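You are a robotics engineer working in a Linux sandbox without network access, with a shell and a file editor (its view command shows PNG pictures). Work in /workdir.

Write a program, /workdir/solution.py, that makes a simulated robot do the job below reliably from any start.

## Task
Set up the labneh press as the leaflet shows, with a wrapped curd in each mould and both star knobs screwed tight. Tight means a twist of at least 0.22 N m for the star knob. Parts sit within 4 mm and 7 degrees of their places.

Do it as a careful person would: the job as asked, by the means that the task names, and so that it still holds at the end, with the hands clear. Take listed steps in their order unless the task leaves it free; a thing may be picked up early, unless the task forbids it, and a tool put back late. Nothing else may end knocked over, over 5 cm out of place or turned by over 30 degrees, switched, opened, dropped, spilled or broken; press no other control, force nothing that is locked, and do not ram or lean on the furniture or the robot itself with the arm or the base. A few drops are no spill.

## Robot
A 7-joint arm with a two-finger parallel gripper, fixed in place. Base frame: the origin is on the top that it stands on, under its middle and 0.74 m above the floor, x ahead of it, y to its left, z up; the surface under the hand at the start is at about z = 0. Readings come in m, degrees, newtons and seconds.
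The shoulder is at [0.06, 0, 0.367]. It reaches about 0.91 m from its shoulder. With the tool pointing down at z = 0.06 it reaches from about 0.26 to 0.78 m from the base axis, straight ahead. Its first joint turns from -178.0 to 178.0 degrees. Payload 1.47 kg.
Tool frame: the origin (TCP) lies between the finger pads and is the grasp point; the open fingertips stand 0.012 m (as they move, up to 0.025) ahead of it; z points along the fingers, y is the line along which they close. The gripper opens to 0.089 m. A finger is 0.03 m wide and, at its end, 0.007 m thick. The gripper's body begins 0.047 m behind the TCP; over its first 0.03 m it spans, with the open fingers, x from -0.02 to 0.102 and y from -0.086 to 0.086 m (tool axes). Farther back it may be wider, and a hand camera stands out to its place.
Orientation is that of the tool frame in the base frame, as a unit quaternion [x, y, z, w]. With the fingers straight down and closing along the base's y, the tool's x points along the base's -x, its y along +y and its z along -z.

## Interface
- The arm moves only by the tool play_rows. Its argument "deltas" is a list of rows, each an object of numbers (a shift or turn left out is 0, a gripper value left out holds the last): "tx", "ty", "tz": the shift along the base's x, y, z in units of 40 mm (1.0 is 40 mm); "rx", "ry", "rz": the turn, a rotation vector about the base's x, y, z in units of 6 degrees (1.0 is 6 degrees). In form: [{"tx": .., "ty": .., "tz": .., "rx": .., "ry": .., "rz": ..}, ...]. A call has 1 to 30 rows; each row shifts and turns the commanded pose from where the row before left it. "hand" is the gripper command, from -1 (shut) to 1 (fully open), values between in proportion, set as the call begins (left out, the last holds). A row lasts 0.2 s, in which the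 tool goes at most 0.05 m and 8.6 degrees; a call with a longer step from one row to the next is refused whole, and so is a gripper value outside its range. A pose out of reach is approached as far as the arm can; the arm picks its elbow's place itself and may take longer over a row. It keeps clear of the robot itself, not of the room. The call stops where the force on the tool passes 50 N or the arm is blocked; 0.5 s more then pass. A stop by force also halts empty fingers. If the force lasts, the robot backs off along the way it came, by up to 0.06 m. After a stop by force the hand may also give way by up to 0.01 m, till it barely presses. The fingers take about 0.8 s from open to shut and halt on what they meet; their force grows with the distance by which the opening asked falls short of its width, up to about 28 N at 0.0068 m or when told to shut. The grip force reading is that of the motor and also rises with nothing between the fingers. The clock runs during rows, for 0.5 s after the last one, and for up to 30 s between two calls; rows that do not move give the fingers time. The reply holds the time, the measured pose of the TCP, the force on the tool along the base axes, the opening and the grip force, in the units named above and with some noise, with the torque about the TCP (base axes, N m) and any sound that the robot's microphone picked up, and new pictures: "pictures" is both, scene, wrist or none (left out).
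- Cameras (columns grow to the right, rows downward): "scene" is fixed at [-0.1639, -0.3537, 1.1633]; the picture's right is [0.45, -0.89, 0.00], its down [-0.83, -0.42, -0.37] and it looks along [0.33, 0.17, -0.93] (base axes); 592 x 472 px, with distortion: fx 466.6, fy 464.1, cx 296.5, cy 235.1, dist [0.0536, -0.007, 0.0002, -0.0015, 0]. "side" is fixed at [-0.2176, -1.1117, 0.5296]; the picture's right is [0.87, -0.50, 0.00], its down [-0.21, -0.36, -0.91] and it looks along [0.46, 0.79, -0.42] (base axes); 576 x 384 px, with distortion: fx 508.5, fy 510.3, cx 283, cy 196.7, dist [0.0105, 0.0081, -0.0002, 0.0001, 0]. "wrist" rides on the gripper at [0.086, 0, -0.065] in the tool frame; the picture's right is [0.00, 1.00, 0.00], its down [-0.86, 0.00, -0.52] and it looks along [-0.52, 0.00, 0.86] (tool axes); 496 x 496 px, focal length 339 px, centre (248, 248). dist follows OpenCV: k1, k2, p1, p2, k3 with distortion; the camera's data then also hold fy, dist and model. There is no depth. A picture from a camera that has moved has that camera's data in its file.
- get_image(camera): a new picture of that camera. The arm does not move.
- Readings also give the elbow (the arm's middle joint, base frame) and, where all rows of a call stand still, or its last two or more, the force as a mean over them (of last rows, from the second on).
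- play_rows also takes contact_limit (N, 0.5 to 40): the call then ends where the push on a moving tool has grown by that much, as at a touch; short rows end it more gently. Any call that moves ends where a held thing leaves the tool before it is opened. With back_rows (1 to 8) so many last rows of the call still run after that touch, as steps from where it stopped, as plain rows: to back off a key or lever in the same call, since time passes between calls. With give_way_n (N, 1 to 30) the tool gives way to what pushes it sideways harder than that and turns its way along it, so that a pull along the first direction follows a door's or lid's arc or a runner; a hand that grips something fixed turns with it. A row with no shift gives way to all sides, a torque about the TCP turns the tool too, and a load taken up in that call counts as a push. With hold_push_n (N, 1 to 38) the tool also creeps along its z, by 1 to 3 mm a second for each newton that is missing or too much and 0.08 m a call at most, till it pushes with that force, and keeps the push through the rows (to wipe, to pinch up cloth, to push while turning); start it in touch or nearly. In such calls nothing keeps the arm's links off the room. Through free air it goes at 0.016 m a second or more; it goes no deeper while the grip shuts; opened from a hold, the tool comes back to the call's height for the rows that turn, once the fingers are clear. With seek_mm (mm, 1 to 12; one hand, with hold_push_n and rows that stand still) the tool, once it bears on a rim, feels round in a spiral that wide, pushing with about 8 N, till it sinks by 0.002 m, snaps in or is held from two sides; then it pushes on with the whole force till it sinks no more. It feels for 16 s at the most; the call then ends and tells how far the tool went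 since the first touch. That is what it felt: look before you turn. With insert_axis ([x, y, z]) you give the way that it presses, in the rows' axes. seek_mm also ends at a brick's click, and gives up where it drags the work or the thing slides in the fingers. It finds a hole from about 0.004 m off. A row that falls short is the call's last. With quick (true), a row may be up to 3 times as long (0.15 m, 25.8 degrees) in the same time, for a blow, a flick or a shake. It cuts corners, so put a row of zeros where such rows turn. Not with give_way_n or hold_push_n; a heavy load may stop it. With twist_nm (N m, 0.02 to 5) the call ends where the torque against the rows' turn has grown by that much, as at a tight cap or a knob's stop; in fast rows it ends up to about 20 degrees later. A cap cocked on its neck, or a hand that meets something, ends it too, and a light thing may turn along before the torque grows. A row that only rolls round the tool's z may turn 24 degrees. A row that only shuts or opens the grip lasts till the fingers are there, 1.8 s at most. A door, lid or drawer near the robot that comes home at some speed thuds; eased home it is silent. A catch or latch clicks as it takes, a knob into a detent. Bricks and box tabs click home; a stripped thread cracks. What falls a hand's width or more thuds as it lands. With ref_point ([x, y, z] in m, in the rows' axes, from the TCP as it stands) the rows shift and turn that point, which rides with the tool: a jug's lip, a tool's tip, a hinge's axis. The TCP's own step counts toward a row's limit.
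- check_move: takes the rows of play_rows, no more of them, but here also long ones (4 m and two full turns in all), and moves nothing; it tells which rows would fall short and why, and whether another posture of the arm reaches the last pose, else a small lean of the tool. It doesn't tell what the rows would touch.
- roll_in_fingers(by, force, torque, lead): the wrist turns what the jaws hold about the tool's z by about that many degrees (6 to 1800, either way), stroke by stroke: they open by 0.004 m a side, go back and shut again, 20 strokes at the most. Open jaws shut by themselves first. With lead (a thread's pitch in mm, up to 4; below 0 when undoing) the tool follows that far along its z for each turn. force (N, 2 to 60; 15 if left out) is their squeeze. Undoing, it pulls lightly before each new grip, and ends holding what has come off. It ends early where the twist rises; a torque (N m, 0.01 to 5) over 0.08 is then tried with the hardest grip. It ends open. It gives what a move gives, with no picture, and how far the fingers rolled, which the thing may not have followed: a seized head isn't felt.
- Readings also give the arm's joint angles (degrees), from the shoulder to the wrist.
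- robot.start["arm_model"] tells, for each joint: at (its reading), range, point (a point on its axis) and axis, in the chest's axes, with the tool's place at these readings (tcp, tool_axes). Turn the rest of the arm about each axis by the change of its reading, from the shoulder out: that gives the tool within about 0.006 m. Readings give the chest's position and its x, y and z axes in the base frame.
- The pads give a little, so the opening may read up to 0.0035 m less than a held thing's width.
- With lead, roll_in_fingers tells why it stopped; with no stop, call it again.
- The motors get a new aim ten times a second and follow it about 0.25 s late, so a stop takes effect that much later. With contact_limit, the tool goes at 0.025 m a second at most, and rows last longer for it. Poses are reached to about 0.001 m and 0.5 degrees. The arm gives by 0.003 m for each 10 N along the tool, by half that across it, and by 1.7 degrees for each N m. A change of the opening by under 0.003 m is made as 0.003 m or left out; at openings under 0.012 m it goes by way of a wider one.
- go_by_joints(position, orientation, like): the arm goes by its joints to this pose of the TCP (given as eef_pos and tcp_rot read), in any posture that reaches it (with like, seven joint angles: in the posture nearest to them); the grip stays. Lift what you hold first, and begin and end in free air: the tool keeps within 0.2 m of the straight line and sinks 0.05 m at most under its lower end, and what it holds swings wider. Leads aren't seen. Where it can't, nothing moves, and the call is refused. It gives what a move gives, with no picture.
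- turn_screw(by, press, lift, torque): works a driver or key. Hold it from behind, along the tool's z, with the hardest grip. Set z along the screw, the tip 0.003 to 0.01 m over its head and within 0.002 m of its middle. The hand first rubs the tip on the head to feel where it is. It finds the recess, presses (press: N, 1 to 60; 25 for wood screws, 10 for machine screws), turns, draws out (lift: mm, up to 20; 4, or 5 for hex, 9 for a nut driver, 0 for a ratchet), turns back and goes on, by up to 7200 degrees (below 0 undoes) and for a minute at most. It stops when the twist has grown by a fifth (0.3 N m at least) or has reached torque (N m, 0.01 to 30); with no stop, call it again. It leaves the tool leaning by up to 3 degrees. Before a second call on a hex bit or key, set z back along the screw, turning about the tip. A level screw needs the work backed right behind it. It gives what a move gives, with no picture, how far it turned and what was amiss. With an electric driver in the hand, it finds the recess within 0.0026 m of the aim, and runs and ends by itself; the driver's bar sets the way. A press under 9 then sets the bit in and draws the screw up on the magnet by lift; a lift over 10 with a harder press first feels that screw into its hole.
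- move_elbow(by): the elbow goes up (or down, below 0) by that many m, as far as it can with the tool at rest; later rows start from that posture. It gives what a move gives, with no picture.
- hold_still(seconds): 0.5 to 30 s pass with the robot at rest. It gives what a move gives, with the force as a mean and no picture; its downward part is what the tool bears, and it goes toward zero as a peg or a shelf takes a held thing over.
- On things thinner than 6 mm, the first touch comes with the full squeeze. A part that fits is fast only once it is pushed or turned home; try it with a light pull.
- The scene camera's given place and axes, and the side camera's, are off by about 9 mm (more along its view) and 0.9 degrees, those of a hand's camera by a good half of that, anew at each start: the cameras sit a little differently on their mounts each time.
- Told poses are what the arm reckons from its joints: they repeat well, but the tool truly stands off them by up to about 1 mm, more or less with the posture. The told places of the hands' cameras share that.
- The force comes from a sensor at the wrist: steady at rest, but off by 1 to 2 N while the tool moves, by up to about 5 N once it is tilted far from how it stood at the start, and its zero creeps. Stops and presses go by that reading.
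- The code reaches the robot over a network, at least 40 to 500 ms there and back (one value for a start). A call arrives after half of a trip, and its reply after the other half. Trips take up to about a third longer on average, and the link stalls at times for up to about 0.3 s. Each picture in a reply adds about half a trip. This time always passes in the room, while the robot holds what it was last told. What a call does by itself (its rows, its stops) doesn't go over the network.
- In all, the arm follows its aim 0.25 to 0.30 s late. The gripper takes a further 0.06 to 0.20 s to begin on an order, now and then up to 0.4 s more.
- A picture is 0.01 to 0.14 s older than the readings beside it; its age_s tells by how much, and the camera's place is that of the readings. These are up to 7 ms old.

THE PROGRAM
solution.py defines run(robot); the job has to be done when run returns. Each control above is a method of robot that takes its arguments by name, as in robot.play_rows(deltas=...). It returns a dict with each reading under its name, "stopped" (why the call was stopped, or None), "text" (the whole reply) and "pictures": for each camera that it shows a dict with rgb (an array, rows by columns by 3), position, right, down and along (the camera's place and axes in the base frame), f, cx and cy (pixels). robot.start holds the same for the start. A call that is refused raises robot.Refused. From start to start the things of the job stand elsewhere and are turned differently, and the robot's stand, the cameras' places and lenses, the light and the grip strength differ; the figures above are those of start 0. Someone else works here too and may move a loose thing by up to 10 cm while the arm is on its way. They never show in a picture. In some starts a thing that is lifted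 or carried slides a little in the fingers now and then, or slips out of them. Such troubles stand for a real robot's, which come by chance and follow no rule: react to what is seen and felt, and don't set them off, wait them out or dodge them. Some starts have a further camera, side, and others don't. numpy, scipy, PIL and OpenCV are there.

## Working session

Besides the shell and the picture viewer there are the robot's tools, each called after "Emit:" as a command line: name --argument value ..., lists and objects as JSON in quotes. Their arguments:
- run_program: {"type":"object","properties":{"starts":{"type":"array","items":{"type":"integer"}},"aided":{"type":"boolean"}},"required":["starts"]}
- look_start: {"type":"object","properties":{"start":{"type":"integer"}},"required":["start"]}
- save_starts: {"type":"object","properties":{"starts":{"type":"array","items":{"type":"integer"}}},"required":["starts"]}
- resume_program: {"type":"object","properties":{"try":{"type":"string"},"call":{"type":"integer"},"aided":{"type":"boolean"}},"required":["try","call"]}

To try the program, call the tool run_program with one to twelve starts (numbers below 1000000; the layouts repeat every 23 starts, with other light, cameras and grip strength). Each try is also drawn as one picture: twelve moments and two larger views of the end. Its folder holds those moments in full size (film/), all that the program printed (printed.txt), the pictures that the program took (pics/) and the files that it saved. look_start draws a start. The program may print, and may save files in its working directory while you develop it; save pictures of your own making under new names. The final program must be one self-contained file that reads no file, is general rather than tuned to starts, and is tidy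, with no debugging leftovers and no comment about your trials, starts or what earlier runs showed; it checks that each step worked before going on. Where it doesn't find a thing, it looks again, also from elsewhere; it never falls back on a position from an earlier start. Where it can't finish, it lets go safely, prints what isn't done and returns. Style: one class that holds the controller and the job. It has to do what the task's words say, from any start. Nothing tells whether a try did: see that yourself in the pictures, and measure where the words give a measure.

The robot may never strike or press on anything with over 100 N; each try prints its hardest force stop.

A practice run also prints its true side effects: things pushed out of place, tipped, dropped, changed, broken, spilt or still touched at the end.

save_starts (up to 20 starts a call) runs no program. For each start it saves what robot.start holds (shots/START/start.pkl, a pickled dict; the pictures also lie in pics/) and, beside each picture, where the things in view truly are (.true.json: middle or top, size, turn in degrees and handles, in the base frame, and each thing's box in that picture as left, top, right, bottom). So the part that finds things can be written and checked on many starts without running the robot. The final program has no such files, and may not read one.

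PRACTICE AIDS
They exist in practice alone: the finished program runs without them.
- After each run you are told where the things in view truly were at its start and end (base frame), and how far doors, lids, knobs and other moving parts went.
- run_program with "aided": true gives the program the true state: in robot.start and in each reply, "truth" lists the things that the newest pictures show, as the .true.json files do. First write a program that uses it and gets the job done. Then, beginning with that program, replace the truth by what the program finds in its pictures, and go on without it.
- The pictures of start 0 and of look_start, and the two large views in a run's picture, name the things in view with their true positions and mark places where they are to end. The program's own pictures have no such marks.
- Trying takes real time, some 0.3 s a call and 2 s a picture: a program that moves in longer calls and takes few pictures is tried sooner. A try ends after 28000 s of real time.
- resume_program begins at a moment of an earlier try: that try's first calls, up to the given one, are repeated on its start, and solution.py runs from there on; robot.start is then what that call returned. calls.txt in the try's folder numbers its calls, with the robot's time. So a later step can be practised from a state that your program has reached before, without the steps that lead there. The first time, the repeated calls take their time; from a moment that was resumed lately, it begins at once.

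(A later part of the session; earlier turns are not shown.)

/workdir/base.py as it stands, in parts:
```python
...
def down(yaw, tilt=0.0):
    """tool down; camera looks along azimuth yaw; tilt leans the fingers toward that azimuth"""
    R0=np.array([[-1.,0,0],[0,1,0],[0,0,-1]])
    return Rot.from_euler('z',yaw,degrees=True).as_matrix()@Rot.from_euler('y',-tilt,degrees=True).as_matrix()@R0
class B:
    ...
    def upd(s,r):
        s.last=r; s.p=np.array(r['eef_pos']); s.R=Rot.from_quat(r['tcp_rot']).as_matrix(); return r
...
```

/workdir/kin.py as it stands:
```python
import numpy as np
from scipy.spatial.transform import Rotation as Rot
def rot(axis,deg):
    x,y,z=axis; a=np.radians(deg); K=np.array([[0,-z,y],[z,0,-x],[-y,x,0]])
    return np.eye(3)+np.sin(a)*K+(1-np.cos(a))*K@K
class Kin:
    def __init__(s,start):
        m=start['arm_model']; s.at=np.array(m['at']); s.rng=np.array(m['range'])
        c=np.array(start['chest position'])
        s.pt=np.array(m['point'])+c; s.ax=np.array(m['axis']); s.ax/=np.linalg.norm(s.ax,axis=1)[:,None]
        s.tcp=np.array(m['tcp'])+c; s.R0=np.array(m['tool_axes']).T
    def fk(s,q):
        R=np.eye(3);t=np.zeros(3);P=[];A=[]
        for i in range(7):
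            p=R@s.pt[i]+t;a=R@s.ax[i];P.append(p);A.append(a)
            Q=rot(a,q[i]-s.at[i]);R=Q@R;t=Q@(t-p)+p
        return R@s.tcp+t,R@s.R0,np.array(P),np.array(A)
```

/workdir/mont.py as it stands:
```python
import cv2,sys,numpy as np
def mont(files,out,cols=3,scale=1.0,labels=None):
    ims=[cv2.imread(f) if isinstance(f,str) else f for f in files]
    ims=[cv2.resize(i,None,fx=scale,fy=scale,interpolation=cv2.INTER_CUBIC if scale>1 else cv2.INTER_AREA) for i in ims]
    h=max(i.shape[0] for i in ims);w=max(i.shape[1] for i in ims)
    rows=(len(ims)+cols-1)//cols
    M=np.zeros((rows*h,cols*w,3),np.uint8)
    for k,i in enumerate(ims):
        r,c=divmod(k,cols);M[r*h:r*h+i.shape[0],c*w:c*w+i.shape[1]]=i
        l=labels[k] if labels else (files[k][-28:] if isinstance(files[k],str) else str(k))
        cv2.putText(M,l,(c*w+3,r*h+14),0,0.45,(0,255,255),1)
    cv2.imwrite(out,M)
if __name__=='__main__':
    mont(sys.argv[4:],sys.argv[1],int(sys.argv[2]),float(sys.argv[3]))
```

View /tmp/m.png

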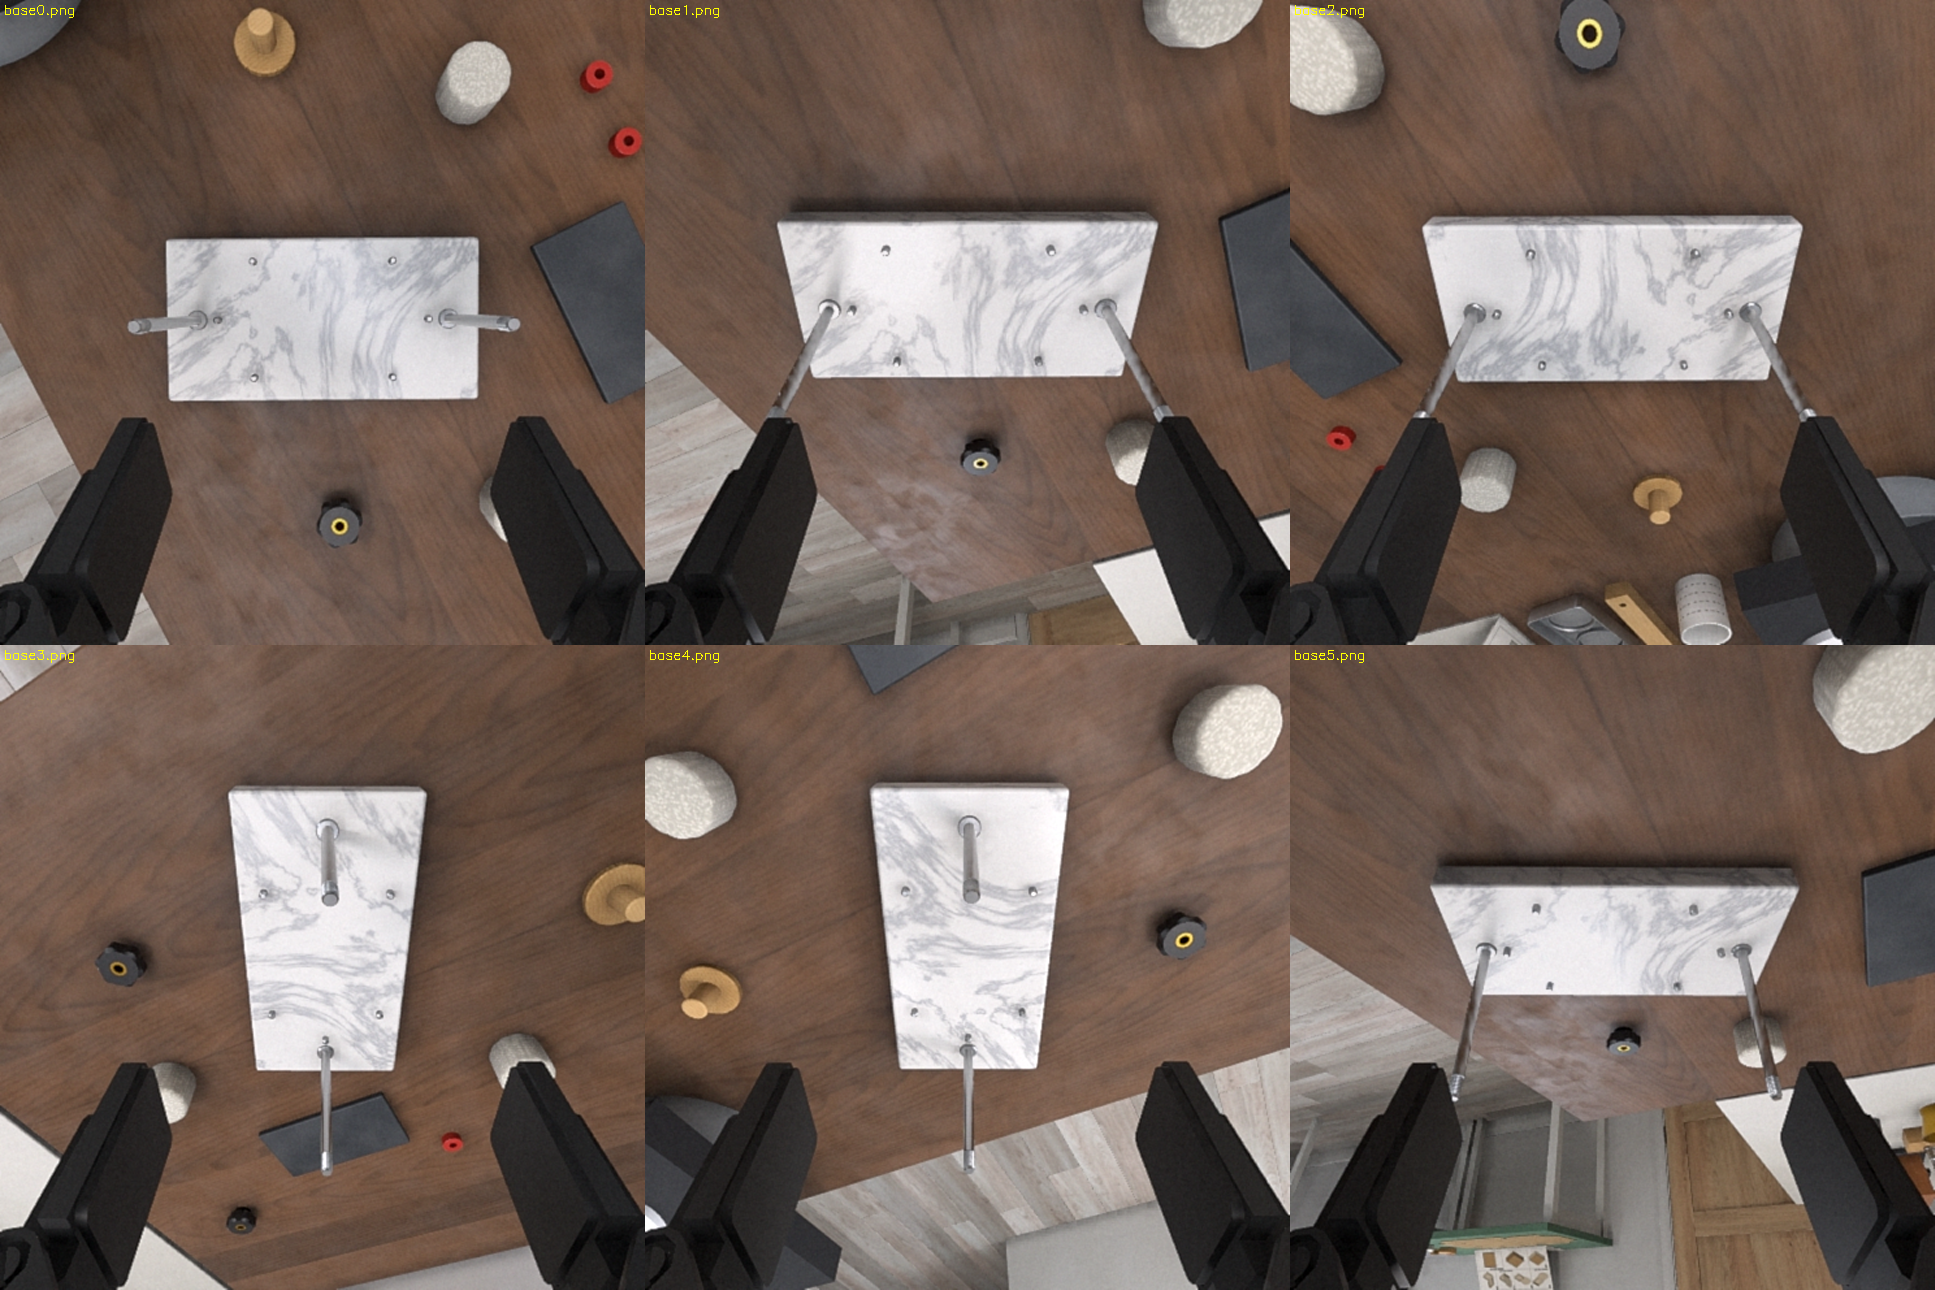

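View /tmp/m2.png

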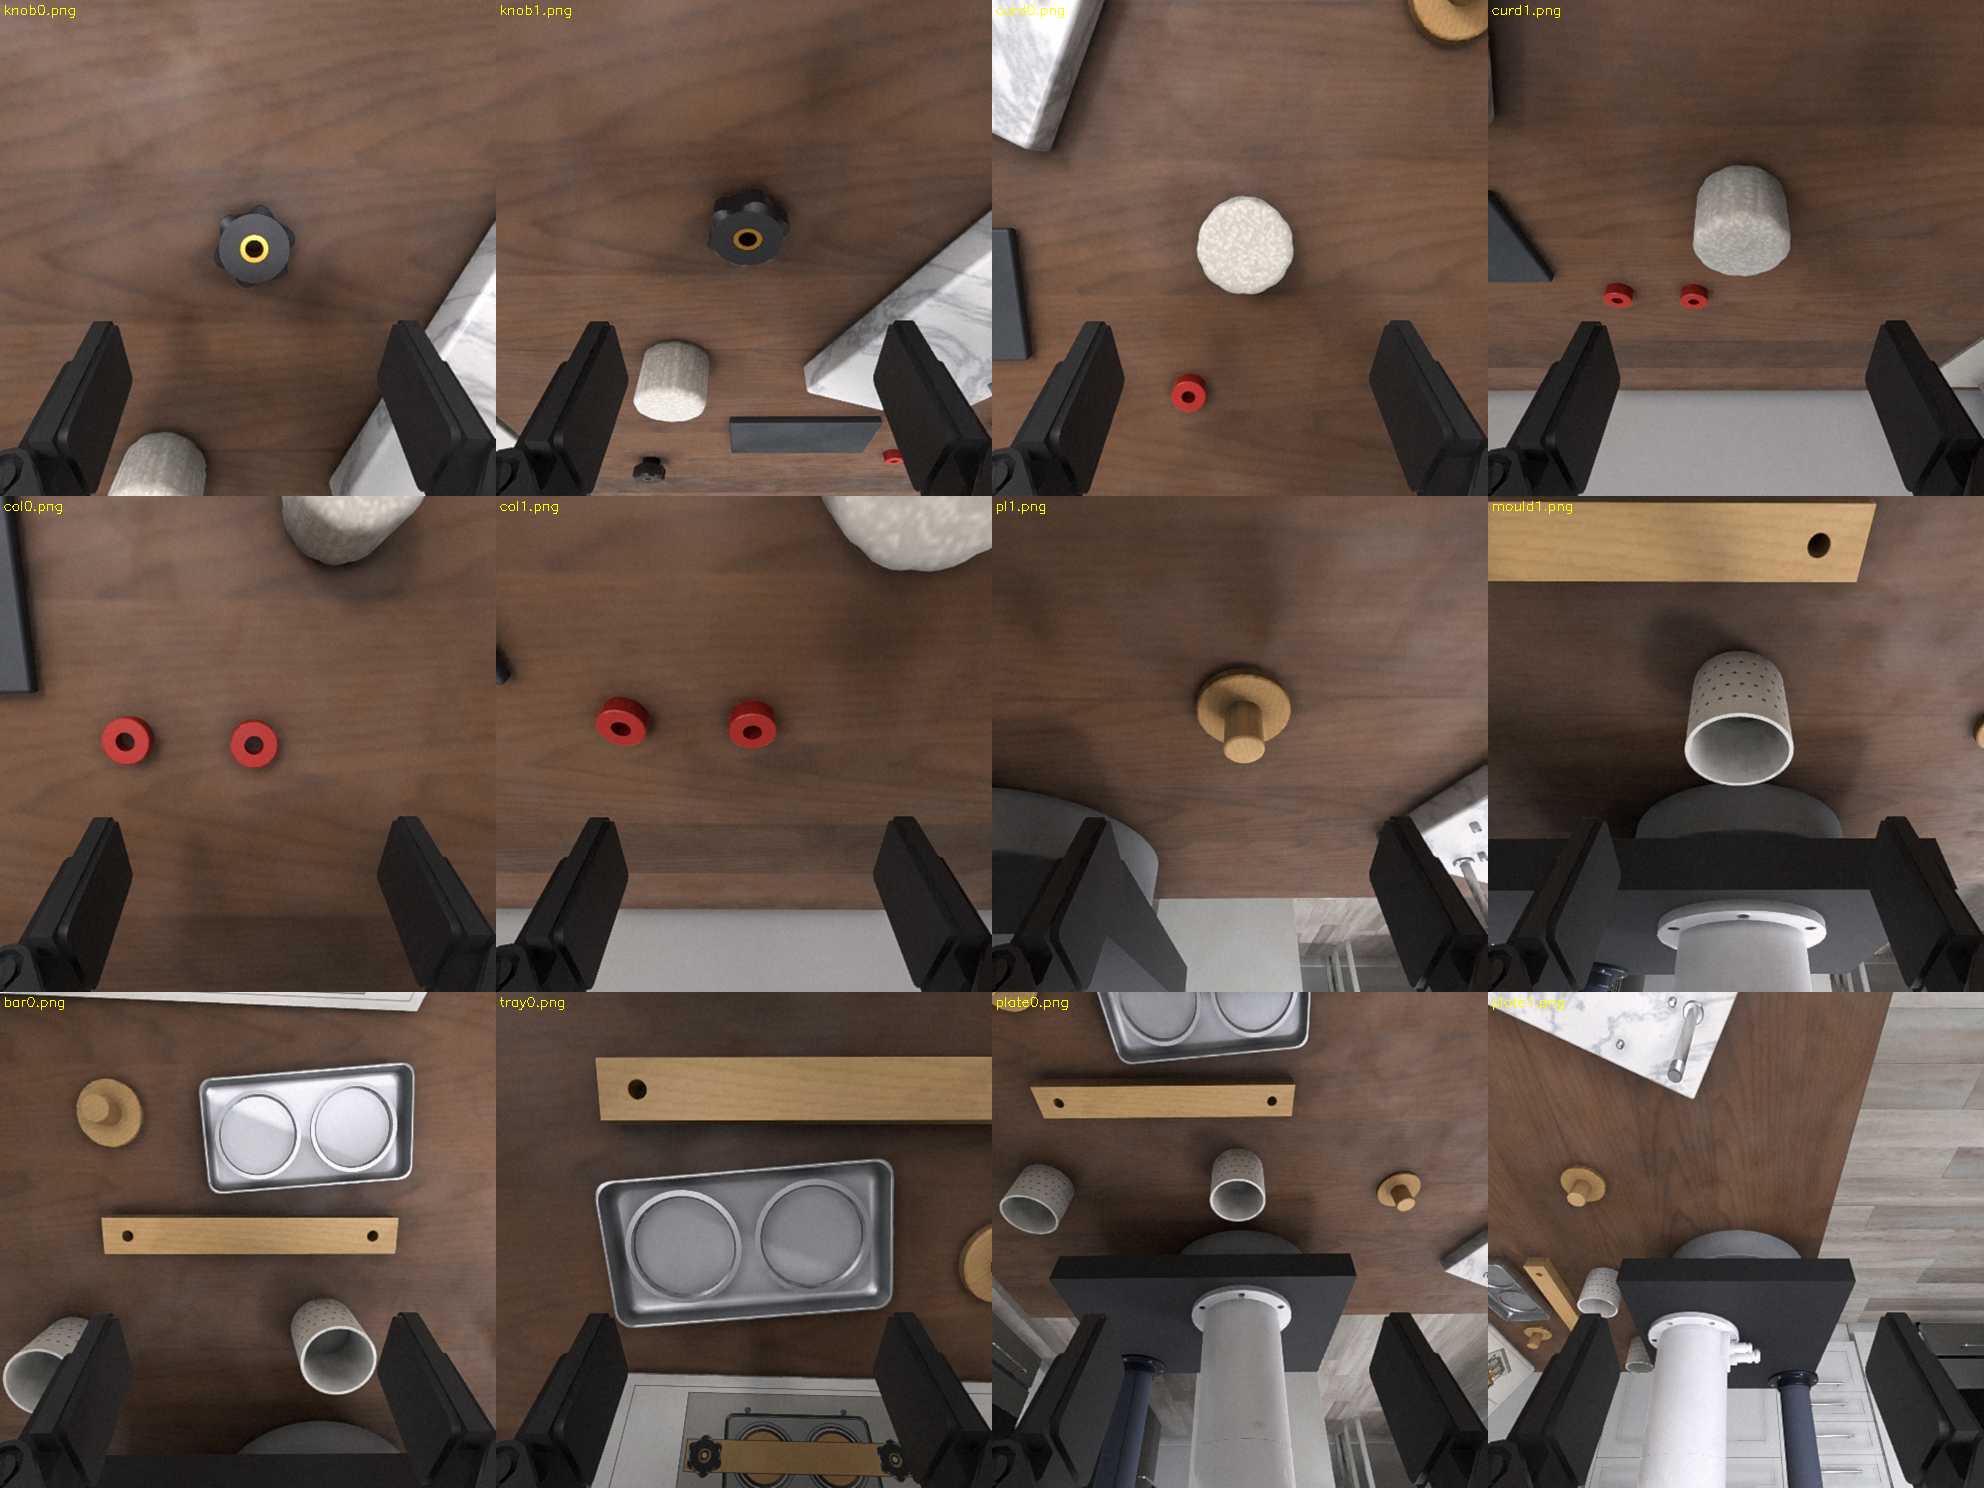

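```bash
cd /workdir; cat > truth.py <<'E'
import json,numpy as np
def things(s):
    T=[]
    for c in ('scene','side','wrist'):
        for o in json.load(open(f'/workdir/shots/{s}/pics/000_{c}.true.json'))['things']:
            if not any(o['name']==t['name'] and o['centre']==t['centre'] for t in T): T.append(o)
    return T
E
python3 - <<'E'
from truth import *
for s in range(23):
    T=things(s);b=T[0];a=np.radians(b['yaw']);u=np.array([np.cos(a),np.sin(a)]);c=np.array(b['centre'][:2])
    out=[]
    for k in(-1,1):
        p=c+k*.1*u;out.append('rod %.3f,%.3f r%.3f'%(*p,np.hypot(p[0]-.06,p[1])))
    for o in T[1:]:
        p=o['centre'];r=np.hypot(p[0]-.06,p[1])
        if o['name'] not in('press leaflet','slate board') and(r<.23 or r>.70 or o['tilt']):out.append('%s %.2f,%.2f r%.2f%s'%(o['name'].split()[-1],p[0],p[1],r,(' y%d'%o['yaw'] if o['size'][0]>.1 else '')+(' t%d'%o['tilt'] if o['tilt'] else '')))
    print(s,' | '.join(out))
E
cat base.py > solution.py; cat >> solution.py <<'E'
def run(robot):
    b=B(robot); res=[]
    for az in (0,-40,-90):
        a=np.radians(az);u=np.array([np.cos(a),np.sin(a),0]);o=np.array([.06,0,0])
        for ry in (0,90,180,-90):
            p=o+u*.36+[0,0,.25];R=down(az+ry+ (0.1 if ry==180 else 0))
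            q7={0:170,90:90,180:0,-90:-90}[ry]
            try:b.upd(robot.go_by_joints(position=list(map(float,p)),orientation=list(Rot.from_matrix(R).as_quat()),like=[az,-20,0,145,0,55,q7]))
            except robot.Refused as e: print('REF',e);continue
            print(az,ry,b.last['joint angles'])
            for z in (0.02,0.07,0.15):
                for r in (0.26,0.22,0.20,0.18,0.16,0.14,0.12):
                    t=o+u*r+[0,0,z];d=(t-b.p)/.04
                    rep=robot.check_move(deltas=[dict(tz=d[2]),dict(tx=d[0],ty=d[1])])
                    res.append((az,ry,z,r,rep['text']))
    pickle.dump(res,open('res.pkl','wb'))
E
```

```text
0 rod 0.034,-0.373 r0.374 | rod 0.214,-0.461 r0.486 | plunger 0.18,-0.19 r0.23 | mould 0.21,0.00 r0.15 | knob 0.44,-0.69 r0.79
1 rod 0.197,-0.100 r0.170 | rod 0.177,-0.298 r0.320 | tray 0.21,0.09 r0.18 y-93 | curd 0.33,-0.44 r0.52 t22
2 rod 0.053,-0.184 r0.184 | rod 0.199,-0.320 r0.349 | knob 0.43,-0.62 r0.72
3 rod 0.194,0.191 r0.233 | rod 0.268,0.005 r0.209 | bar 0.62,0.43 r0.71 y38 | mould 0.76,0.31 r0.76 | curd 0.24,-0.24 r0.30 t15 | knob 0.01,-0.19 r0.20
4 rod 0.227,-0.347 r0.385 | rod 0.041,-0.275 r0.276 | plunger 0.20,-0.14 r0.20 | mould 0.21,0.09 r0.18
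5 rod 0.165,-0.299 r0.317 | rod -0.033,-0.271 r0.287 | bar 0.25,0.12 r0.23 y-92 | mould 0.18,0.06 r0.13
6 rod 0.352,0.036 r0.294 | rod 0.550,0.008 r0.490 | collar 0.20,-0.04 r0.15 | knob 0.20,0.09 r0.16
7 rod 0.480,-0.019 r0.420 | rod 0.628,-0.153 r0.589 | bar 0.76,0.27 r0.75 y-127 | mould 0.75,0.43 r0.81 | collar 0.06,-0.22 r0.22
8 rod 0.071,-0.254 r0.255 | rod 0.271,-0.248 r0.325 | plunger 0.21,0.08 r0.17
9 rod 0.199,0.239 r0.276 | rod 0.289,0.061 r0.237 | bar 0.79,0.34 r0.81 y-127 | plunger 0.83,0.26 r0.81 | mould 0.61,0.46 r0.72 | knob 0.19,-0.08 r0.15
10 rod 0.018,-0.247 r0.251 | rod 0.212,-0.203 r0.253 | tray 0.24,-0.01 r0.18 y-128
11 rod 0.351,0.019 r0.292 | rod 0.379,0.217 r0.386 | curd 0.17,0.06 r0.12 | curd 0.16,-0.10 r0.14 | collar 0.10,-0.16 r0.16
12 rod 0.129,-0.515 r0.520 | rod 0.047,-0.333 r0.333 | bar 0.20,-0.02 r0.14 y-82 | collar 0.31,-0.66 r0.71 | mould 0.22,0.17 r0.23 | curd 0.36,-0.55 r0.62 t13 | collar 0.51,-0.57 r0.72 | knob 0.25,-0.68 r0.71
13 rod 0.063,-0.225 r0.225 | rod 0.239,-0.319 r0.366 | knob 0.32,-0.65 r0.70
14 rod 0.458,-0.239 r0.465 | rod 0.562,-0.067 r0.506 | curd 0.21,0.05 r0.16 | collar 0.17,-0.11 r0.15 | plunger 0.75,0.26 r0.74 | knob 0.12,-0.15 r0.16 | knob 0.02,-0.22 r0.23
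15 rod 0.214,-0.318 r0.353 | rod 0.218,-0.518 r0.541 | tray 0.20,-0.14 r0.20 y21 | mould 0.20,0.15 r0.21 | collar 0.28,-0.78 r0.81 | knob 0.20,-0.74 r0.76
16 rod 0.007,-0.194 r0.202 | rod 0.207,-0.188 r0.238 | tray 0.26,-0.01 r0.20 y179
17 rod 0.135,-0.382 r0.390 | rod 0.111,-0.184 r0.191 | tray 0.20,0.11 r0.18 y-82
18 rod 0.073,-0.489 r0.489 | rod 0.131,-0.297 r0.306 | mould 0.22,0.15 r0.22 | collar 0.23,-0.76 r0.77 | knob 0.39,-0.71 r0.78
19 rod 0.347,-0.109 r0.307 | rod 0.543,-0.151 r0.506 | tray 0.26,0.04 r0.20 y6
20 rod 0.141,-0.410 r0.418 | rod 0.145,-0.210 r0.226 | tray 0.18,-0.07 r0.14 y-101 | plunger 0.24,0.10 r0.21 | knob 0.37,-0.71 r0.77
21 rod -0.025,-0.331 r0.341 | rod 0.175,-0.341 r0.360 | collar 0.46,-0.60 r0.72 | mould 0.17,0.01 r0.11 | curd 0.34,-0.73 r0.78 | knob 0.41,-0.74 r0.82
22 rod 0.212,-0.317 r0.351 | rod 0.184,-0.515 r0.530 | bar 0.25,0.09 r0.21 y-115 | curd 0.35,-0.71 r0.77 | mould 0.17,-0.10 r0.15 | knob 0.26,-0.75 r0.78
```

Emit:
run_program --starts '[19]'

```text
start 19: the program ran to its end; ended at 55 s after 264 calls; force stops 0; side effects: none; picture: runs/005_start19/film.png
truly, at the start (base frame, m): press base middle [0.445, -0.13, 0.072], turned -12.0 degrees; whey tray middle [0.258, 0.036, 0.01], turned 6.0 degrees; press bar middle [0.294, 0.263, 0.009], turned -88.0 degrees; cheese mould middle [0.099, 0.348, 0.028], turned 17.0 degrees; wrapped curd middle [0.101, -0.412, 0.02], turned 157.0 degrees; wooden plunger middle [0.388, 0.277, 0.017], turned -83.0 degrees; thrust collar middle [0.231, -0.551, 0.005], turned -43.0 degrees; cheese mould middle [0.46, 0.047, 0.028], turned 177.0 degrees; wrapped curd middle [0.355, -0.437, 0.02], turned -162.0 degrees; wooden plunger middle [0.169, 0.229,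 0.017], turned 73.0 degrees; thrust collar middle [0.103, -0.34, 0.005], turned -107.0 degrees; star knob middle [0.449, -0.363, 0.011], turned -4.0 degrees; star knob middle [0.184, -0.21, 0.011], turned 163.0 degrees; slate board middle [0.35, -0.315, 0.004], turned -90.0 degrees
truly, at the end (base frame, m): press base middle [0.445, -0.13, 0.072], turned -12.0 degrees; whey tray middle [0.258, 0.036, 0.01], turned 6.0 degrees; press bar middle [0.294, 0.263, 0.009], turned -88.0 degrees; cheese mould middle [0.099, 0.348, 0.028], turned 17.0 degrees; wrapped curd middle [0.101, -0.412, 0.02], turned 157.0 degrees; wooden plunger middle [0.388, 0.277, 0.017], turned -83.0 degrees; thrust collar middle [0.231, -0.551, 0.005], turned -43.0 degrees; cheese mould middle [0.46, 0.047, 0.028], turned 177.0 degrees; wrapped curd middle [0.355, -0.437, 0.02], turned -162.0 degrees; wooden plunger middle [0.169, 0.229, 0.017], turned 73.0 degrees; thrust collar middle [0.103, -0.34, 0.005], turned -107.0 degrees; star knob middle [0.449, -0.363, 0.011], turned -4.0 degrees; star knob middle [0.184, -0.21, 0.011], turned 163.0 degrees; slate board middle [0.35, -0.315, 0.004], turned -90.0 degrees
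0 0 [-17.3, -15.8, 17.2, 146.1, 6.1, 49.1, 175.4]
0 90 [-6.2, -14.9, 6.1, 145.9, 2.1, 49.0, 88.3]
0 180 [4.6, -15.0, -4.5, 146.1, -1.9, 48.8, 1.3]
0 -90 [6.3, -15.0, -6.2, 146.0, -2.1, 49.0, -88.3]
-40 0 [-57.2, -15.8, 16.9, 146.2, 6.1, 49.0, 175.0]
-40 90 [-44.8, -15.0, 4.7, 146.0, 1.6, 49.1, 88.6]
-40 180 [-43.3, -15.0, 3.3, 146.0, 1.0, 48.9, -0.7]
-40 -90 [-33.6, -15.0, -6.4, 146.1, -2.2, 48.9, -88.3]
-90 0 [-105.4, -15.1, 15.2, 145.7, 5.2, 49.3, 176.0]
-90 90 [-91.6, -15.0, 1.6, 146.0, 0.6, 48.9, 89.6]
-90 180 [-94.6, -15.1, 4.6, 146.1, 1.5, 48.9, -1.3]
-90 -90 [-84.1, -15.1, -5.8, 146.2, -2.1, 48.7, -88.2]
```

```bash
cd /workdir; python3 - <<'E'
import pickle,re
res=pickle.load(open('runs/005_start19/res.pkl','rb'))
seen=set();line={}
for az,ry,z,r,t in res:
    k=re.sub(r'[-\d.]+','#',t)
    if k not in seen: seen.add(k);print(t)
    if 'short by' not in t:c='ok'
    else:
        c=re.findall(r'short by ([\d.]+) m',t)[-1][2:]
        if 'no clear posture' not in t and 'no posture' not in t: c+='P'
        m=re.search(r'turned by \[(.*?)\]',t)
        if m:c+='t%d'%round(sum(float(x)**2 for x in m[1].split(','))**.5)
    line.setdefault((az,ry,z),[]).append('%-8s'%c)
print(' '*16,*['%-8s'%r for r in(0.26,0.22,0.20,0.18,0.16,0.14,0.12)])
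for k,v in line.items():print('%-16s'%str(k),*v)
E
```

```text
every row is in reach
would fall short: row 2 (row 2: the arm would meet the robot's body; short by 0.008 m and 0.0 degrees; no clear posture reaches the last pose from here; it does with the tool turned by [-11.0, 11.0, 0.0] degrees about the base axes)
would fall short: row 2 (row 2: the arm would meet the robot's body; short by 0.067 m and 0.0 degrees; no clear posture reaches the last pose from here)
would fall short: row 2 (row 2: the arm would meet the robot's body; short by 0.017 m and 0.0 degrees; another posture of the arm reaches the last pose)
would fall short: row 2 (row 2: joint 4 at its end (1 is at the shoulder); short by 0.015 m and 0.0 degrees; another posture of the arm reaches the last pose)
would fall short: row 2 (row 2: joint 4 at its end (1 is at the shoulder); short by 0.031 m and 0.0 degrees; no clear posture reaches the last pose from here; it does with the tool turned by [0.0, 15.0, 0.0] degrees about the base axes)
would fall short: row 2 (row 2: joint 4 at its end (1 is at the shoulder); short by 0.056 m and 0.0 degrees; no clear posture reaches the last pose from here)
would fall short: row 2 (row 2: joint 2, 4 at its end (1 is at the shoulder); short by 0.049 m and 0.0 degrees; no clear posture reaches the last pose from here)
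would fall short: row 1, 2 (row 1: joint 7 at its end (1 is at the shoulder); short by 0.132 m and 0.0 degrees; another posture of the arm reaches the last pose)
would fall short: row 1, 2 (row 1: joint 7 at its end (1 is at the shoulder); short by 0.132 m and 0.0 degrees; no clear posture reaches the last pose from here; it does with the tool turned by [11.0, 11.0, 0.0] degrees about the base axes)
would fall short: row 1, 2 (row 1: joint 7 at its end (1 is at the shoulder); short by 0.132 m and 0.0 degrees; no clear posture reaches the last pose from here)
would fall short: row 1, 2 (row 1: joint 1, 7 at its end (1 is at the shoulder); short by 0.079 m and 0.0 degrees; another posture of the arm reaches the last pose)
would fall short: row 1, 2 (row 1: joint 1, 7 at its end (1 is at the shoulder); short by 0.079 m and 0.0 degrees; no clear posture reaches the last pose from here; it does with the tool turned by [11.0, 11.0, 0.0] degrees about the base axes)
would fall short: row 1, 2 (row 1: joint 1, 7 at its end (1 is at the shoulder); short by 0.079 m and 0.0 degrees; no clear posture reaches the last pose from here)
                 0.26     0.22     0.2      0.18     0.16     0.14     0.12    
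(0, 0, 0.02)     ok       ok       ok       008t16   028t30   048t30   067     
(0, 0, 0.07)     ok       017P     036P     055t16   075t15   096t30   117     
(0, 0, 0.15)     ok       022P     039P     057P     073t15   098t30   118t30  
(0, 90, 0.02)    ok       ok       ok       ok       006t16   041t30   047     
(0, 90, 0.07)    ok       ok       ok       ok       012t16   032t30   053     
(0, 90, 0.15)    ok       ok       ok       ok       015P     031t15   056     
(0, 180, 0.02)   ok       ok       ok       ok       ok       ok       021t15  
(0, 180, 0.07)   ok       ok       ok       ok       ok       ok       018t16  
(0, 180, 0.15)   ok       ok       ok       ok       015P     031P     056t16  
(0, -90, 0.02)   ok       ok       ok       ok       02t15    04t30    06      
(0, -90, 0.07)   ok       ok       ok       ok       011t15   032t30   051     
(0, -90, 0.15)   ok       ok       ok       ok       019P     03t15    049     
(-40, 0, 0.02)   ok       ok       019t15   039t15   059t30   078t30   099     
(-40, 0, 0.07)   ok       023P     04P      056t15   087t15   099      12      
(-40, 0, 0.15)   ok       031P     05P      068P     087t15   11t30    13t30   
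(-40, 90, 0.02)  ok       ok       ok       015t15   036t30   055      075     
(-40, 90, 0.07)  ok       ok       ok       ok       038      036      055     
(-40, 90, 0.15)  ok       ok       ok       ok       011P     03t15    056     
(-40, 180, 0.02) ok       ok       ok       ok       021t16   041t30   062     
(-40, 180, 0.07) ok       ok       ok       ok       ok       019      039     
(-40, 180, 0.15) ok       ok       ok       ok       015P     031P     056t15  
(-40, -90, 0.02) ok       ok       ok       015t15   035t30   055      075     
(-40, -90, 0.07) ok       ok       ok       ok       015      036      055     
(-40, -90, 0.15) ok       ok       ok       ok       015P     03t15    056     
(-90, 0, 0.02)   132P     132t16   132t15   132t15   132t15   132t30   132     
(-90, 0, 0.07)   079P     079P     079P     079P     079t16   079      079     
(-90, 0, 0.15)   ok       031P     05P      068P     09t16    111t15   131t30  
(-90, 90, 0.02)  ok       ok       019t15   038t30   059      078      099     
(-90, 90, 0.07)  ok       ok       ok       019      039      055      078     
(-90, 90, 0.15)  ok       ok       004P     023P     044P     063t15   083t30  
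(-90, 180, 0.02) ok       ok       ok       006t16   027t16   045t15   066     
(-90, 180, 0.07) ok       ok       ok       ok       ok       007      027     
(-90, 180, 0.15) ok       ok       004P     023P     044P     063P     082P    
(-90, -90, 0.02) ok       ok       017t15   038t30   058      078      097     
(-90, -90, 0.07) ok       ok       ok       017      036      054      078     
(-90, -90, 0.15) ok       ok       006P     027P     046P     066t15   086t30  
```

```bash
cd /workdir
cat > fit0.py <<'E'
import numpy as np,cv2,pickle
from scipy.spatial.transform import Rotation as Rot
from scipy.optimize import least_squares
from scipy.ndimage import map_coordinates
np.set_printoptions(precision=4,suppress=True,linewidth=150)
def load(f): return pickle.load(open(f,'rb'))
def cam(p,he=np.zeros(7)):
    Rc=np.c_[p['right'],p['down'],p['along']];U,_,V=np.linalg.svd(Rc);Rc=U@V
    return np.array(p['position'])+Rc@he[:3],Rc@Rot.from_rotvec(he[3:6]).as_matrix(),p['f']*(1+(he[6] if len(he)>6 else 0)),(he[7] if len(he)>7 else 0)
def proj(C,X):
    q=(X-C[0])@C[1];u=q[:,:2]/q[:,2:];u=u*(1+C[3]*(u**2).sum(1,keepdims=True));return u*C[2]+247.5
def back(C,uv,z):
    d=np.c_[(np.atleast_2d(uv)-247.5)/C[2],np.ones(len(np.atleast_2d(uv)))]@C[1].T
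    return C[0]+d*((z-C[0][2])/d[:,2:])
def ortho(p,C,c,yaw,z,w,h,res):
    a=np.radians(yaw);u,v=np.meshgrid(np.arange(-w/2,w/2,res),np.arange(h/2,-h/2,-res))
    X=np.stack([c[0]+u*np.cos(a)-v*np.sin(a),c[1]+u*np.sin(a)+v*np.cos(a),z+0*u],-1).reshape(-1,3)
    m=proj(C,X).reshape(*u.shape,2).astype(np.float32)
    return cv2.remap(np.ascontiguousarray(p['rgb'][...,::-1]),m[...,0],m[...,1],cv2.INTER_CUBIC)
E
python3 - <<'E'
from fit0 import *
P=[load(f'runs/004_start0/base{k}.pkl') for k in range(6)]
for p in P[:3]:
    Rc=np.c_[p['right'],p['down'],p['along']]
    print(p['R'].T@(p['position']-p['tcp']),(p['R'].T@Rc).T.ravel())
# feature based BA on the marble
O=[cv2.cvtColor(ortho(p,cam(p),[.124,-.417],-26,.025,.27,.15,.0005),cv2.COLOR_BGR2GRAY) for p in P]
from mont import mont
mont([cv2.cvtColor(o,8) for o in O],'/tmp/m.png',3,1)
def crop(f,x,y,w,s):
    im=cv2.imread('runs/004_start0/'+f+'.png')[max(y-w,0):y+w,max(x-w,0):x+w];return cv2.resize(im,(400,400),interpolation=cv2.INTER_CUBIC)
g=lambda im:(255*(im/255.)**.55).astype(np.uint8)
mont([g(crop('knob0',254,247,50,4)),g(crop('knob1',252,230,50,4)),crop('base5',130,335,25,4),crop('base3',253,185,25,4),crop('base5',160,235,25,4),crop('tray0',130,290,60,4),crop('pl1',252,220,60,4),crop('col1',256,228,40,4)],'/tmp/m2.png',4,1)
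E
```

```text
[ 0.0863  0.0013 -0.0637] [ 0.0002  1.     -0.0004 -0.8556 -0.     -0.5176 -0.5177  0.0005  0.8556]
[ 0.0866  0.0011 -0.0639] [ 0.0003  1.     -0.0006 -0.8563 -0.0001 -0.5165 -0.5164  0.0006  0.8563]
[ 0.0857 -0.0015 -0.0642] [ 0.0019  1.     -0.     -0.8567  0.0017 -0.516  -0.5159  0.001   0.8566]
```

View /tmp/m.png

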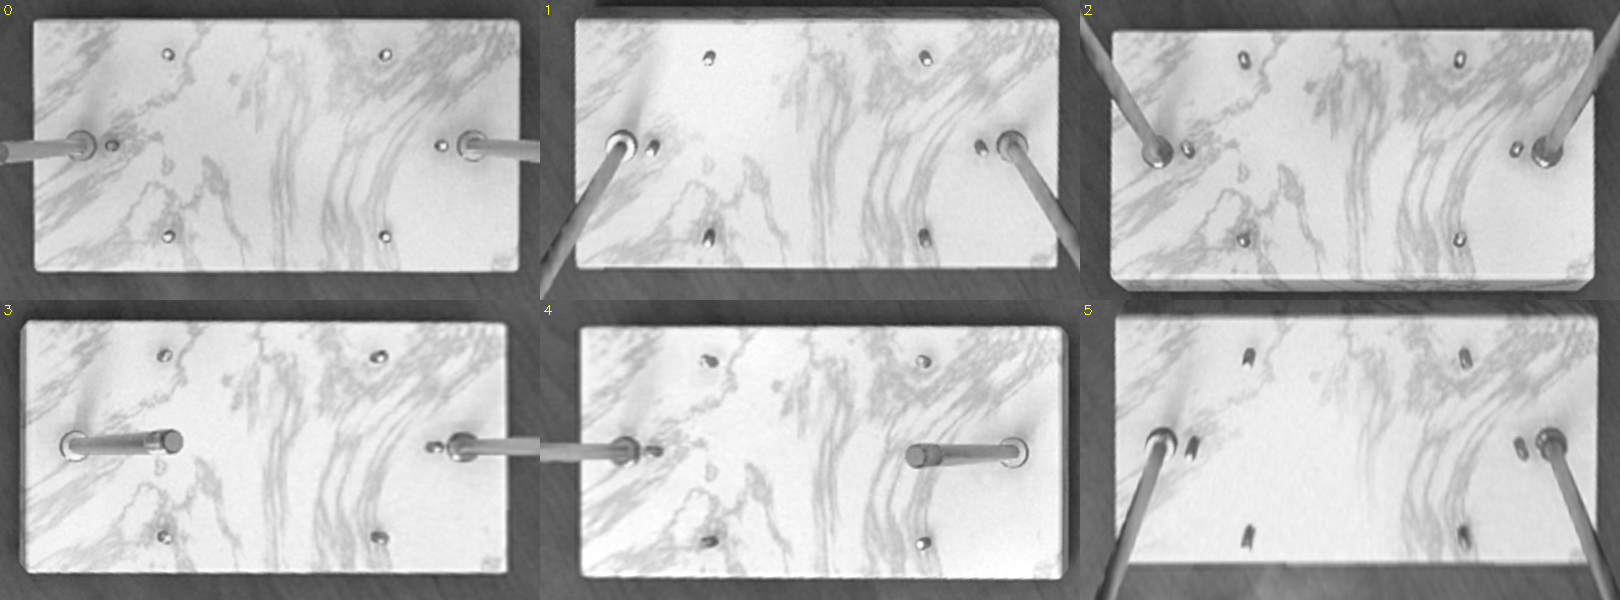

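View /tmp/m2.png

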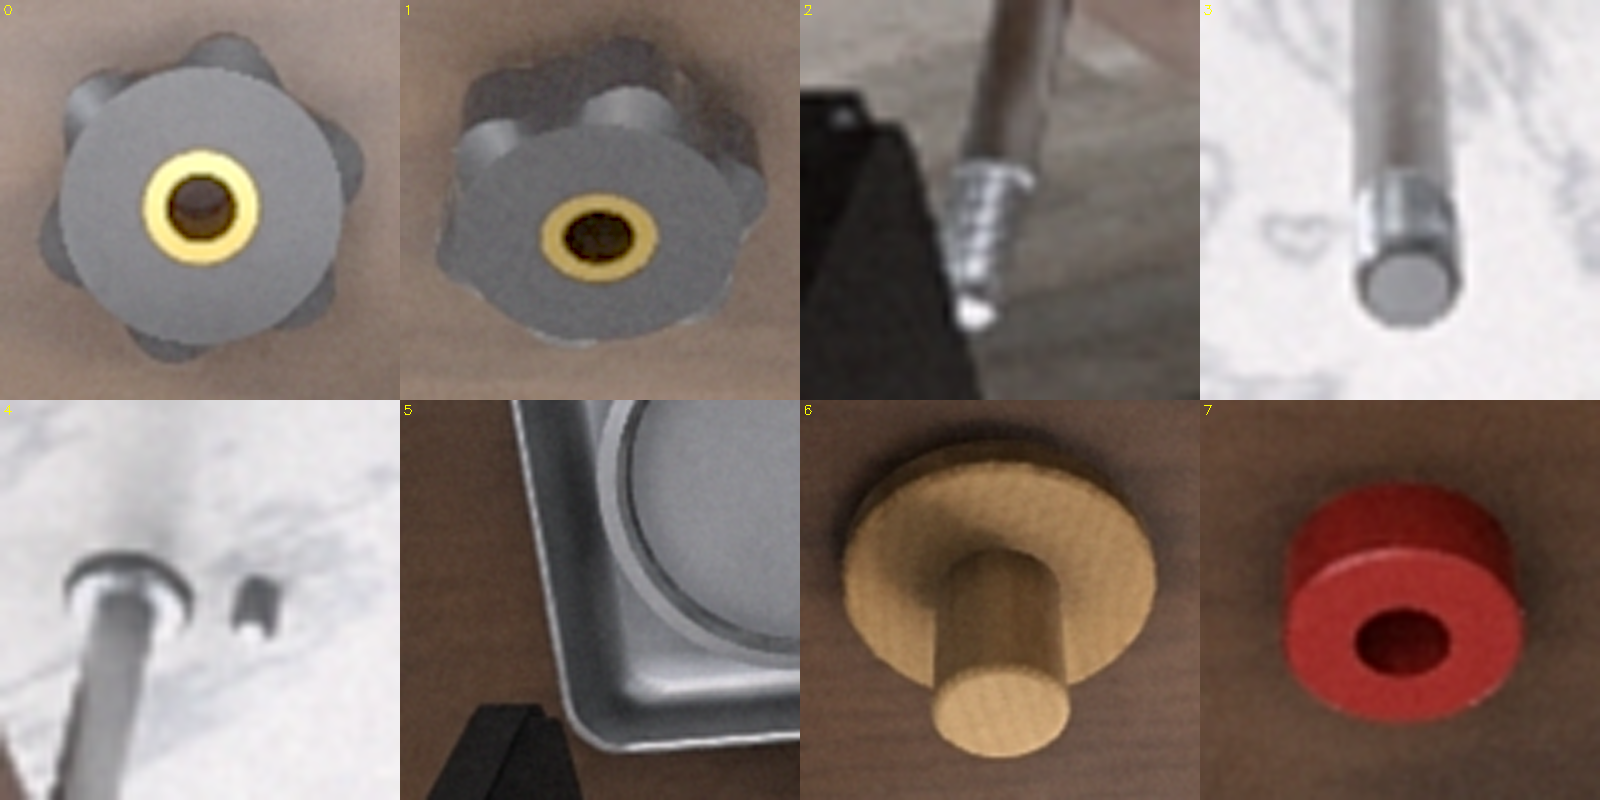

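```bash
cd /workdir; cat > base.py <<'E'
import numpy as np, cv2, pickle
from scipy.spatial.transform import Rotation as Rot
def down(yaw, tilt=0.0):
    """tool down; camera looks along azimuth yaw; tilt leans the fingers toward that azimuth"""
    R0=np.array([[-1.,0,0],[0,1,0],[0,0,-1]])
    return Rot.from_euler('z',yaw,degrees=True).as_matrix()@Rot.from_euler('y',-tilt,degrees=True).as_matrix()@R0
def wrap(a): return (a+180)%360-180
class B:
    def __init__(s,robot):
        s.r=robot; s.n=0; s.upd(robot.start)
    def upd(s,r):
        s.last=r; s.p=np.array(r['eef_pos']); s.R=Rot.from_quat(r['tcp_rot']).as_matrix(); return r
    def rows(s,p,R,step=0.045,ang=8):
        d=np.array(p)-s.p; rv=Rot.from_matrix(R@s.R.T).as_rotvec(degrees=True)
        n=max(1,int(np.ceil(max(np.linalg.norm(d)/step,np.linalg.norm(rv)/ang))))
        return [dict(zip(('tx','ty','tz','rx','ry','rz'),map(float,[*(d/n/.04),*(rv/n/6)])))]*n
    def move(s,p,R=None,step=0.045,**k):
        if R is None: R=s.R
        rows=s.rows(p,R,step)
        while rows:
            r=s.upd(s.r.play_rows(deltas=rows[:30],**k)); rows=rows[30:]
            if r['stopped']: break
        return r
    def still(s,t=0.5): return s.upd(s.r.hold_still(seconds=t))
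    def grip(s,gap): return s.upd(s.r.play_rows(deltas=[{}],hand=float(np.clip(gap/0.0445-1,-1,1))))
    def pic(s,name,cam='wrist'):
        s.still(0.6)
        r=s.upd(s.r.get_image(camera=cam)); p=r['pictures'][cam]
        p=dict(p); p['tcp']=s.p; p['R']=s.R; p['q']=r['joint angles']; p['gap']=r['finger_gap']
        pickle.dump(p,open(name+'.pkl','wb')); cv2.imwrite(name+'.png',p['rgb'][...,::-1]); return p
    def camat(s,target,dist,yaw,tilt):
        R=down(yaw,tilt); al=R@np.array([-0.517,0,0.856]); c=np.array(target)-al*dist
        return c-R@np.array([0.086,0,-0.065]),R
    def go(s,p,R):
        az=np.degrees(np.arctan2(p[1],p[0]-.06)); yaw=np.degrees(np.arctan2(R[1,1],R[0,1]))-90
        try: s.upd(s.r.go_by_joints(position=list(map(float,p)),orientation=list(Rot.from_matrix(R).as_quat()),like=[az,-10,0,130,0,55,float(np.clip(wrap(180-(yaw-az)),-170,170))]))
        except s.r.Refused as e: print('REF',p,e); return False
        return True
    def view(s,name,t,dist,yaw,tilt):
        p,R=s.camat(t,dist,yaw,tilt)
        hi=p.copy();hi[2]=max(p[2],0.25)
        if s.go(hi,R):
            s.move(p,R); s.pic(name); s.move(hi,R)
E
cat base.py > solution.py; cat >> solution.py <<'E'
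def run(robot):
    b=B(robot)
    c=[0.445,-0.13,0.04]
    for k,(yaw,tilt,d) in enumerate([(168,-30,0.33),(168,0,0.33),(78,0,0.28),(78,-25,0.28),(258,0,0.28),(258,-25,0.28),(120,10,0.33),(215,10,0.33),(30,0,0.33),(-50,0,0.33)]):
        b.view(f'base{k}',c,d,yaw,tilt)
    for k,(yaw,tilt) in enumerate([(78,-25),(258,-25),(78,20),(258,20),(168,0)]):
        b.view(f'rod{k}',[.543,-.151,.16],.14,yaw,tilt)
    for n,t,d in [('knob',[.449,-.363,.03],.14),('curd',[.355,-.437,.04],.17),('col',[.231,-.551,.02],.14),('pl',[.388,.277,.03],.16),('mould',[.099,.348,.05],.18),('tray',[.258,.036,.02],.22),('bar',[.294,.263,.02],.25)]:
        az=np.degrees(np.arctan2(t[1],t[0]-.06))
        for k,(yaw,tilt) in enumerate([(180,-20),(180,10),(90,0),(-90,0),(130,25)]):
            b.view(f'{n}{k}',t,d,az+yaw,tilt)
    b.go([.2,-.48,.25],down(110))
    out=[]
    for g in (0.089,0.07,0.058,0.049,0.036,0.03,0.02,0.0):
        b.grip(g); b.move([.2,-.48,.035]); b.pic(f'gap{int(g*1000)}')
        r=b.move([.2,-.48,0.0],step=0.002,contact_limit=2); r=b.still()
        out.append((g,r['finger_gap'],r['eef_pos'][2],r['force'][2]))
        b.move([.2,-.48,.04])
    b.grip(.089);b.move([.2,-.48,.12]); b.pic('hand0','side'); b.move([.2,-.48,.12],down(20)); b.pic('hand1','side')
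    print(out)
E
```

```text
(no output)
```

Emit:
run_program --starts '[19]'

```text
start 19: the program crashed; ended at 5 s after 4 calls; force stops 0; side effects: none; picture: runs/006_start19/film.png
truly, at the start (base frame, m): press base middle [0.445, -0.13, 0.072], turned -12.0 degrees; whey tray middle [0.258, 0.036, 0.01], turned 6.0 degrees; press bar middle [0.294, 0.263, 0.009], turned -88.0 degrees; cheese mould middle [0.099, 0.348, 0.028], turned 17.0 degrees; wrapped curd middle [0.101, -0.412, 0.02], turned 157.0 degrees; wooden plunger middle [0.388, 0.277, 0.017], turned -83.0 degrees; thrust collar middle [0.231, -0.551, 0.005], turned -43.0 degrees; cheese mould middle [0.46, 0.047, 0.028], turned 177.0 degrees; wrapped curd middle [0.355, -0.437, 0.02], turned -162.0 degrees; wooden plunger middle [0.169, 0.229, 0.017], turned 73.0 degrees; thrust collar middle [0.103, -0.34, 0.005], turned -107.0 degrees; star knob middle [0.449, -0.363, 0.011], turned -4.0 degrees; star knob middle [0.184, -0.21, 0.011], turned 163.0 degrees; slate board middle [0.35, -0.315, 0.004], turned -90.0 degrees
truly, at the end (base frame, m): press base middle [0.445, -0.13, 0.072], turned -12.0 degrees; whey tray middle [0.258, 0.036, 0.01], turned 6.0 degrees; press bar middle [0.294, 0.263, 0.009], turned -88.0 degrees; cheese mould middle [0.099, 0.348, 0.028], turned 17.0 degrees; wrapped curd middle [0.101, -0.412, 0.02], turned 157.0 degrees; wooden plunger middle [0.388, 0.277, 0.017], turned -83.0 degrees; thrust collar middle [0.231, -0.551, 0.005], turned -43.0 degrees; cheese mould middle [0.46, 0.047, 0.028], turned 177.0 degrees; wrapped curd middle [0.355, -0.437, 0.02], turned -162.0 degrees; wooden plunger middle [0.169, 0.229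, 0.017], turned 73.0 degrees; thrust collar middle [0.103, -0.34, 0.005], turned -107.0 degrees; star knob middle [0.449, -0.363, 0.011], turned -4.0 degrees; star knob middle [0.184, -0.21, 0.011], turned 163.0 degrees; slate board middle [0.35, -0.315, 0.004], turned -90.0 degrees
Traceback (most recent call last):
  File "solution.py", line 48, in run
    b.view(f'base{k}',c,d,yaw,tilt)
    ~~~~~~^^^^^^^^^^^^^^^^^^^^^^^^^
  File "solution.py", line 43, in view
    s.move(p,R); s.pic(name); s.move(hi,R)
                 ~~~~~^^^^^^
  File "solution.py", line 28, in pic
    r=s.upd(s.r.get_image(camera=cam)); p=r['pictures'][cam]
  File "solution.py", line 12, in upd
    s.last=r; s.p=np.array(r['eef_pos']); s.R=Rot.from_quat(r['tcp_rot']).as_matrix(); return r
                           ~^^^^^^^^^^^
KeyError: 'eef_pos'
```

```bash
cd /workdir; python3 - <<'E'
for f in('base.py','solution.py'):
    s=open(f).read()
    s=s.replace("""        s.still(0.6)
        r=s.upd(s.r.get_image(camera=cam)); p=r['pictures'][cam]""","""        r=s.upd(s.r.play_rows(deltas=[{},{}],pictures='wrist')); p=r['pictures'][cam] if cam=='wrist' else s.r.get_image(camera=cam)['pictures'][cam]""")
    open(f,'w').write(s)
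E
```

```text
(no output)
```

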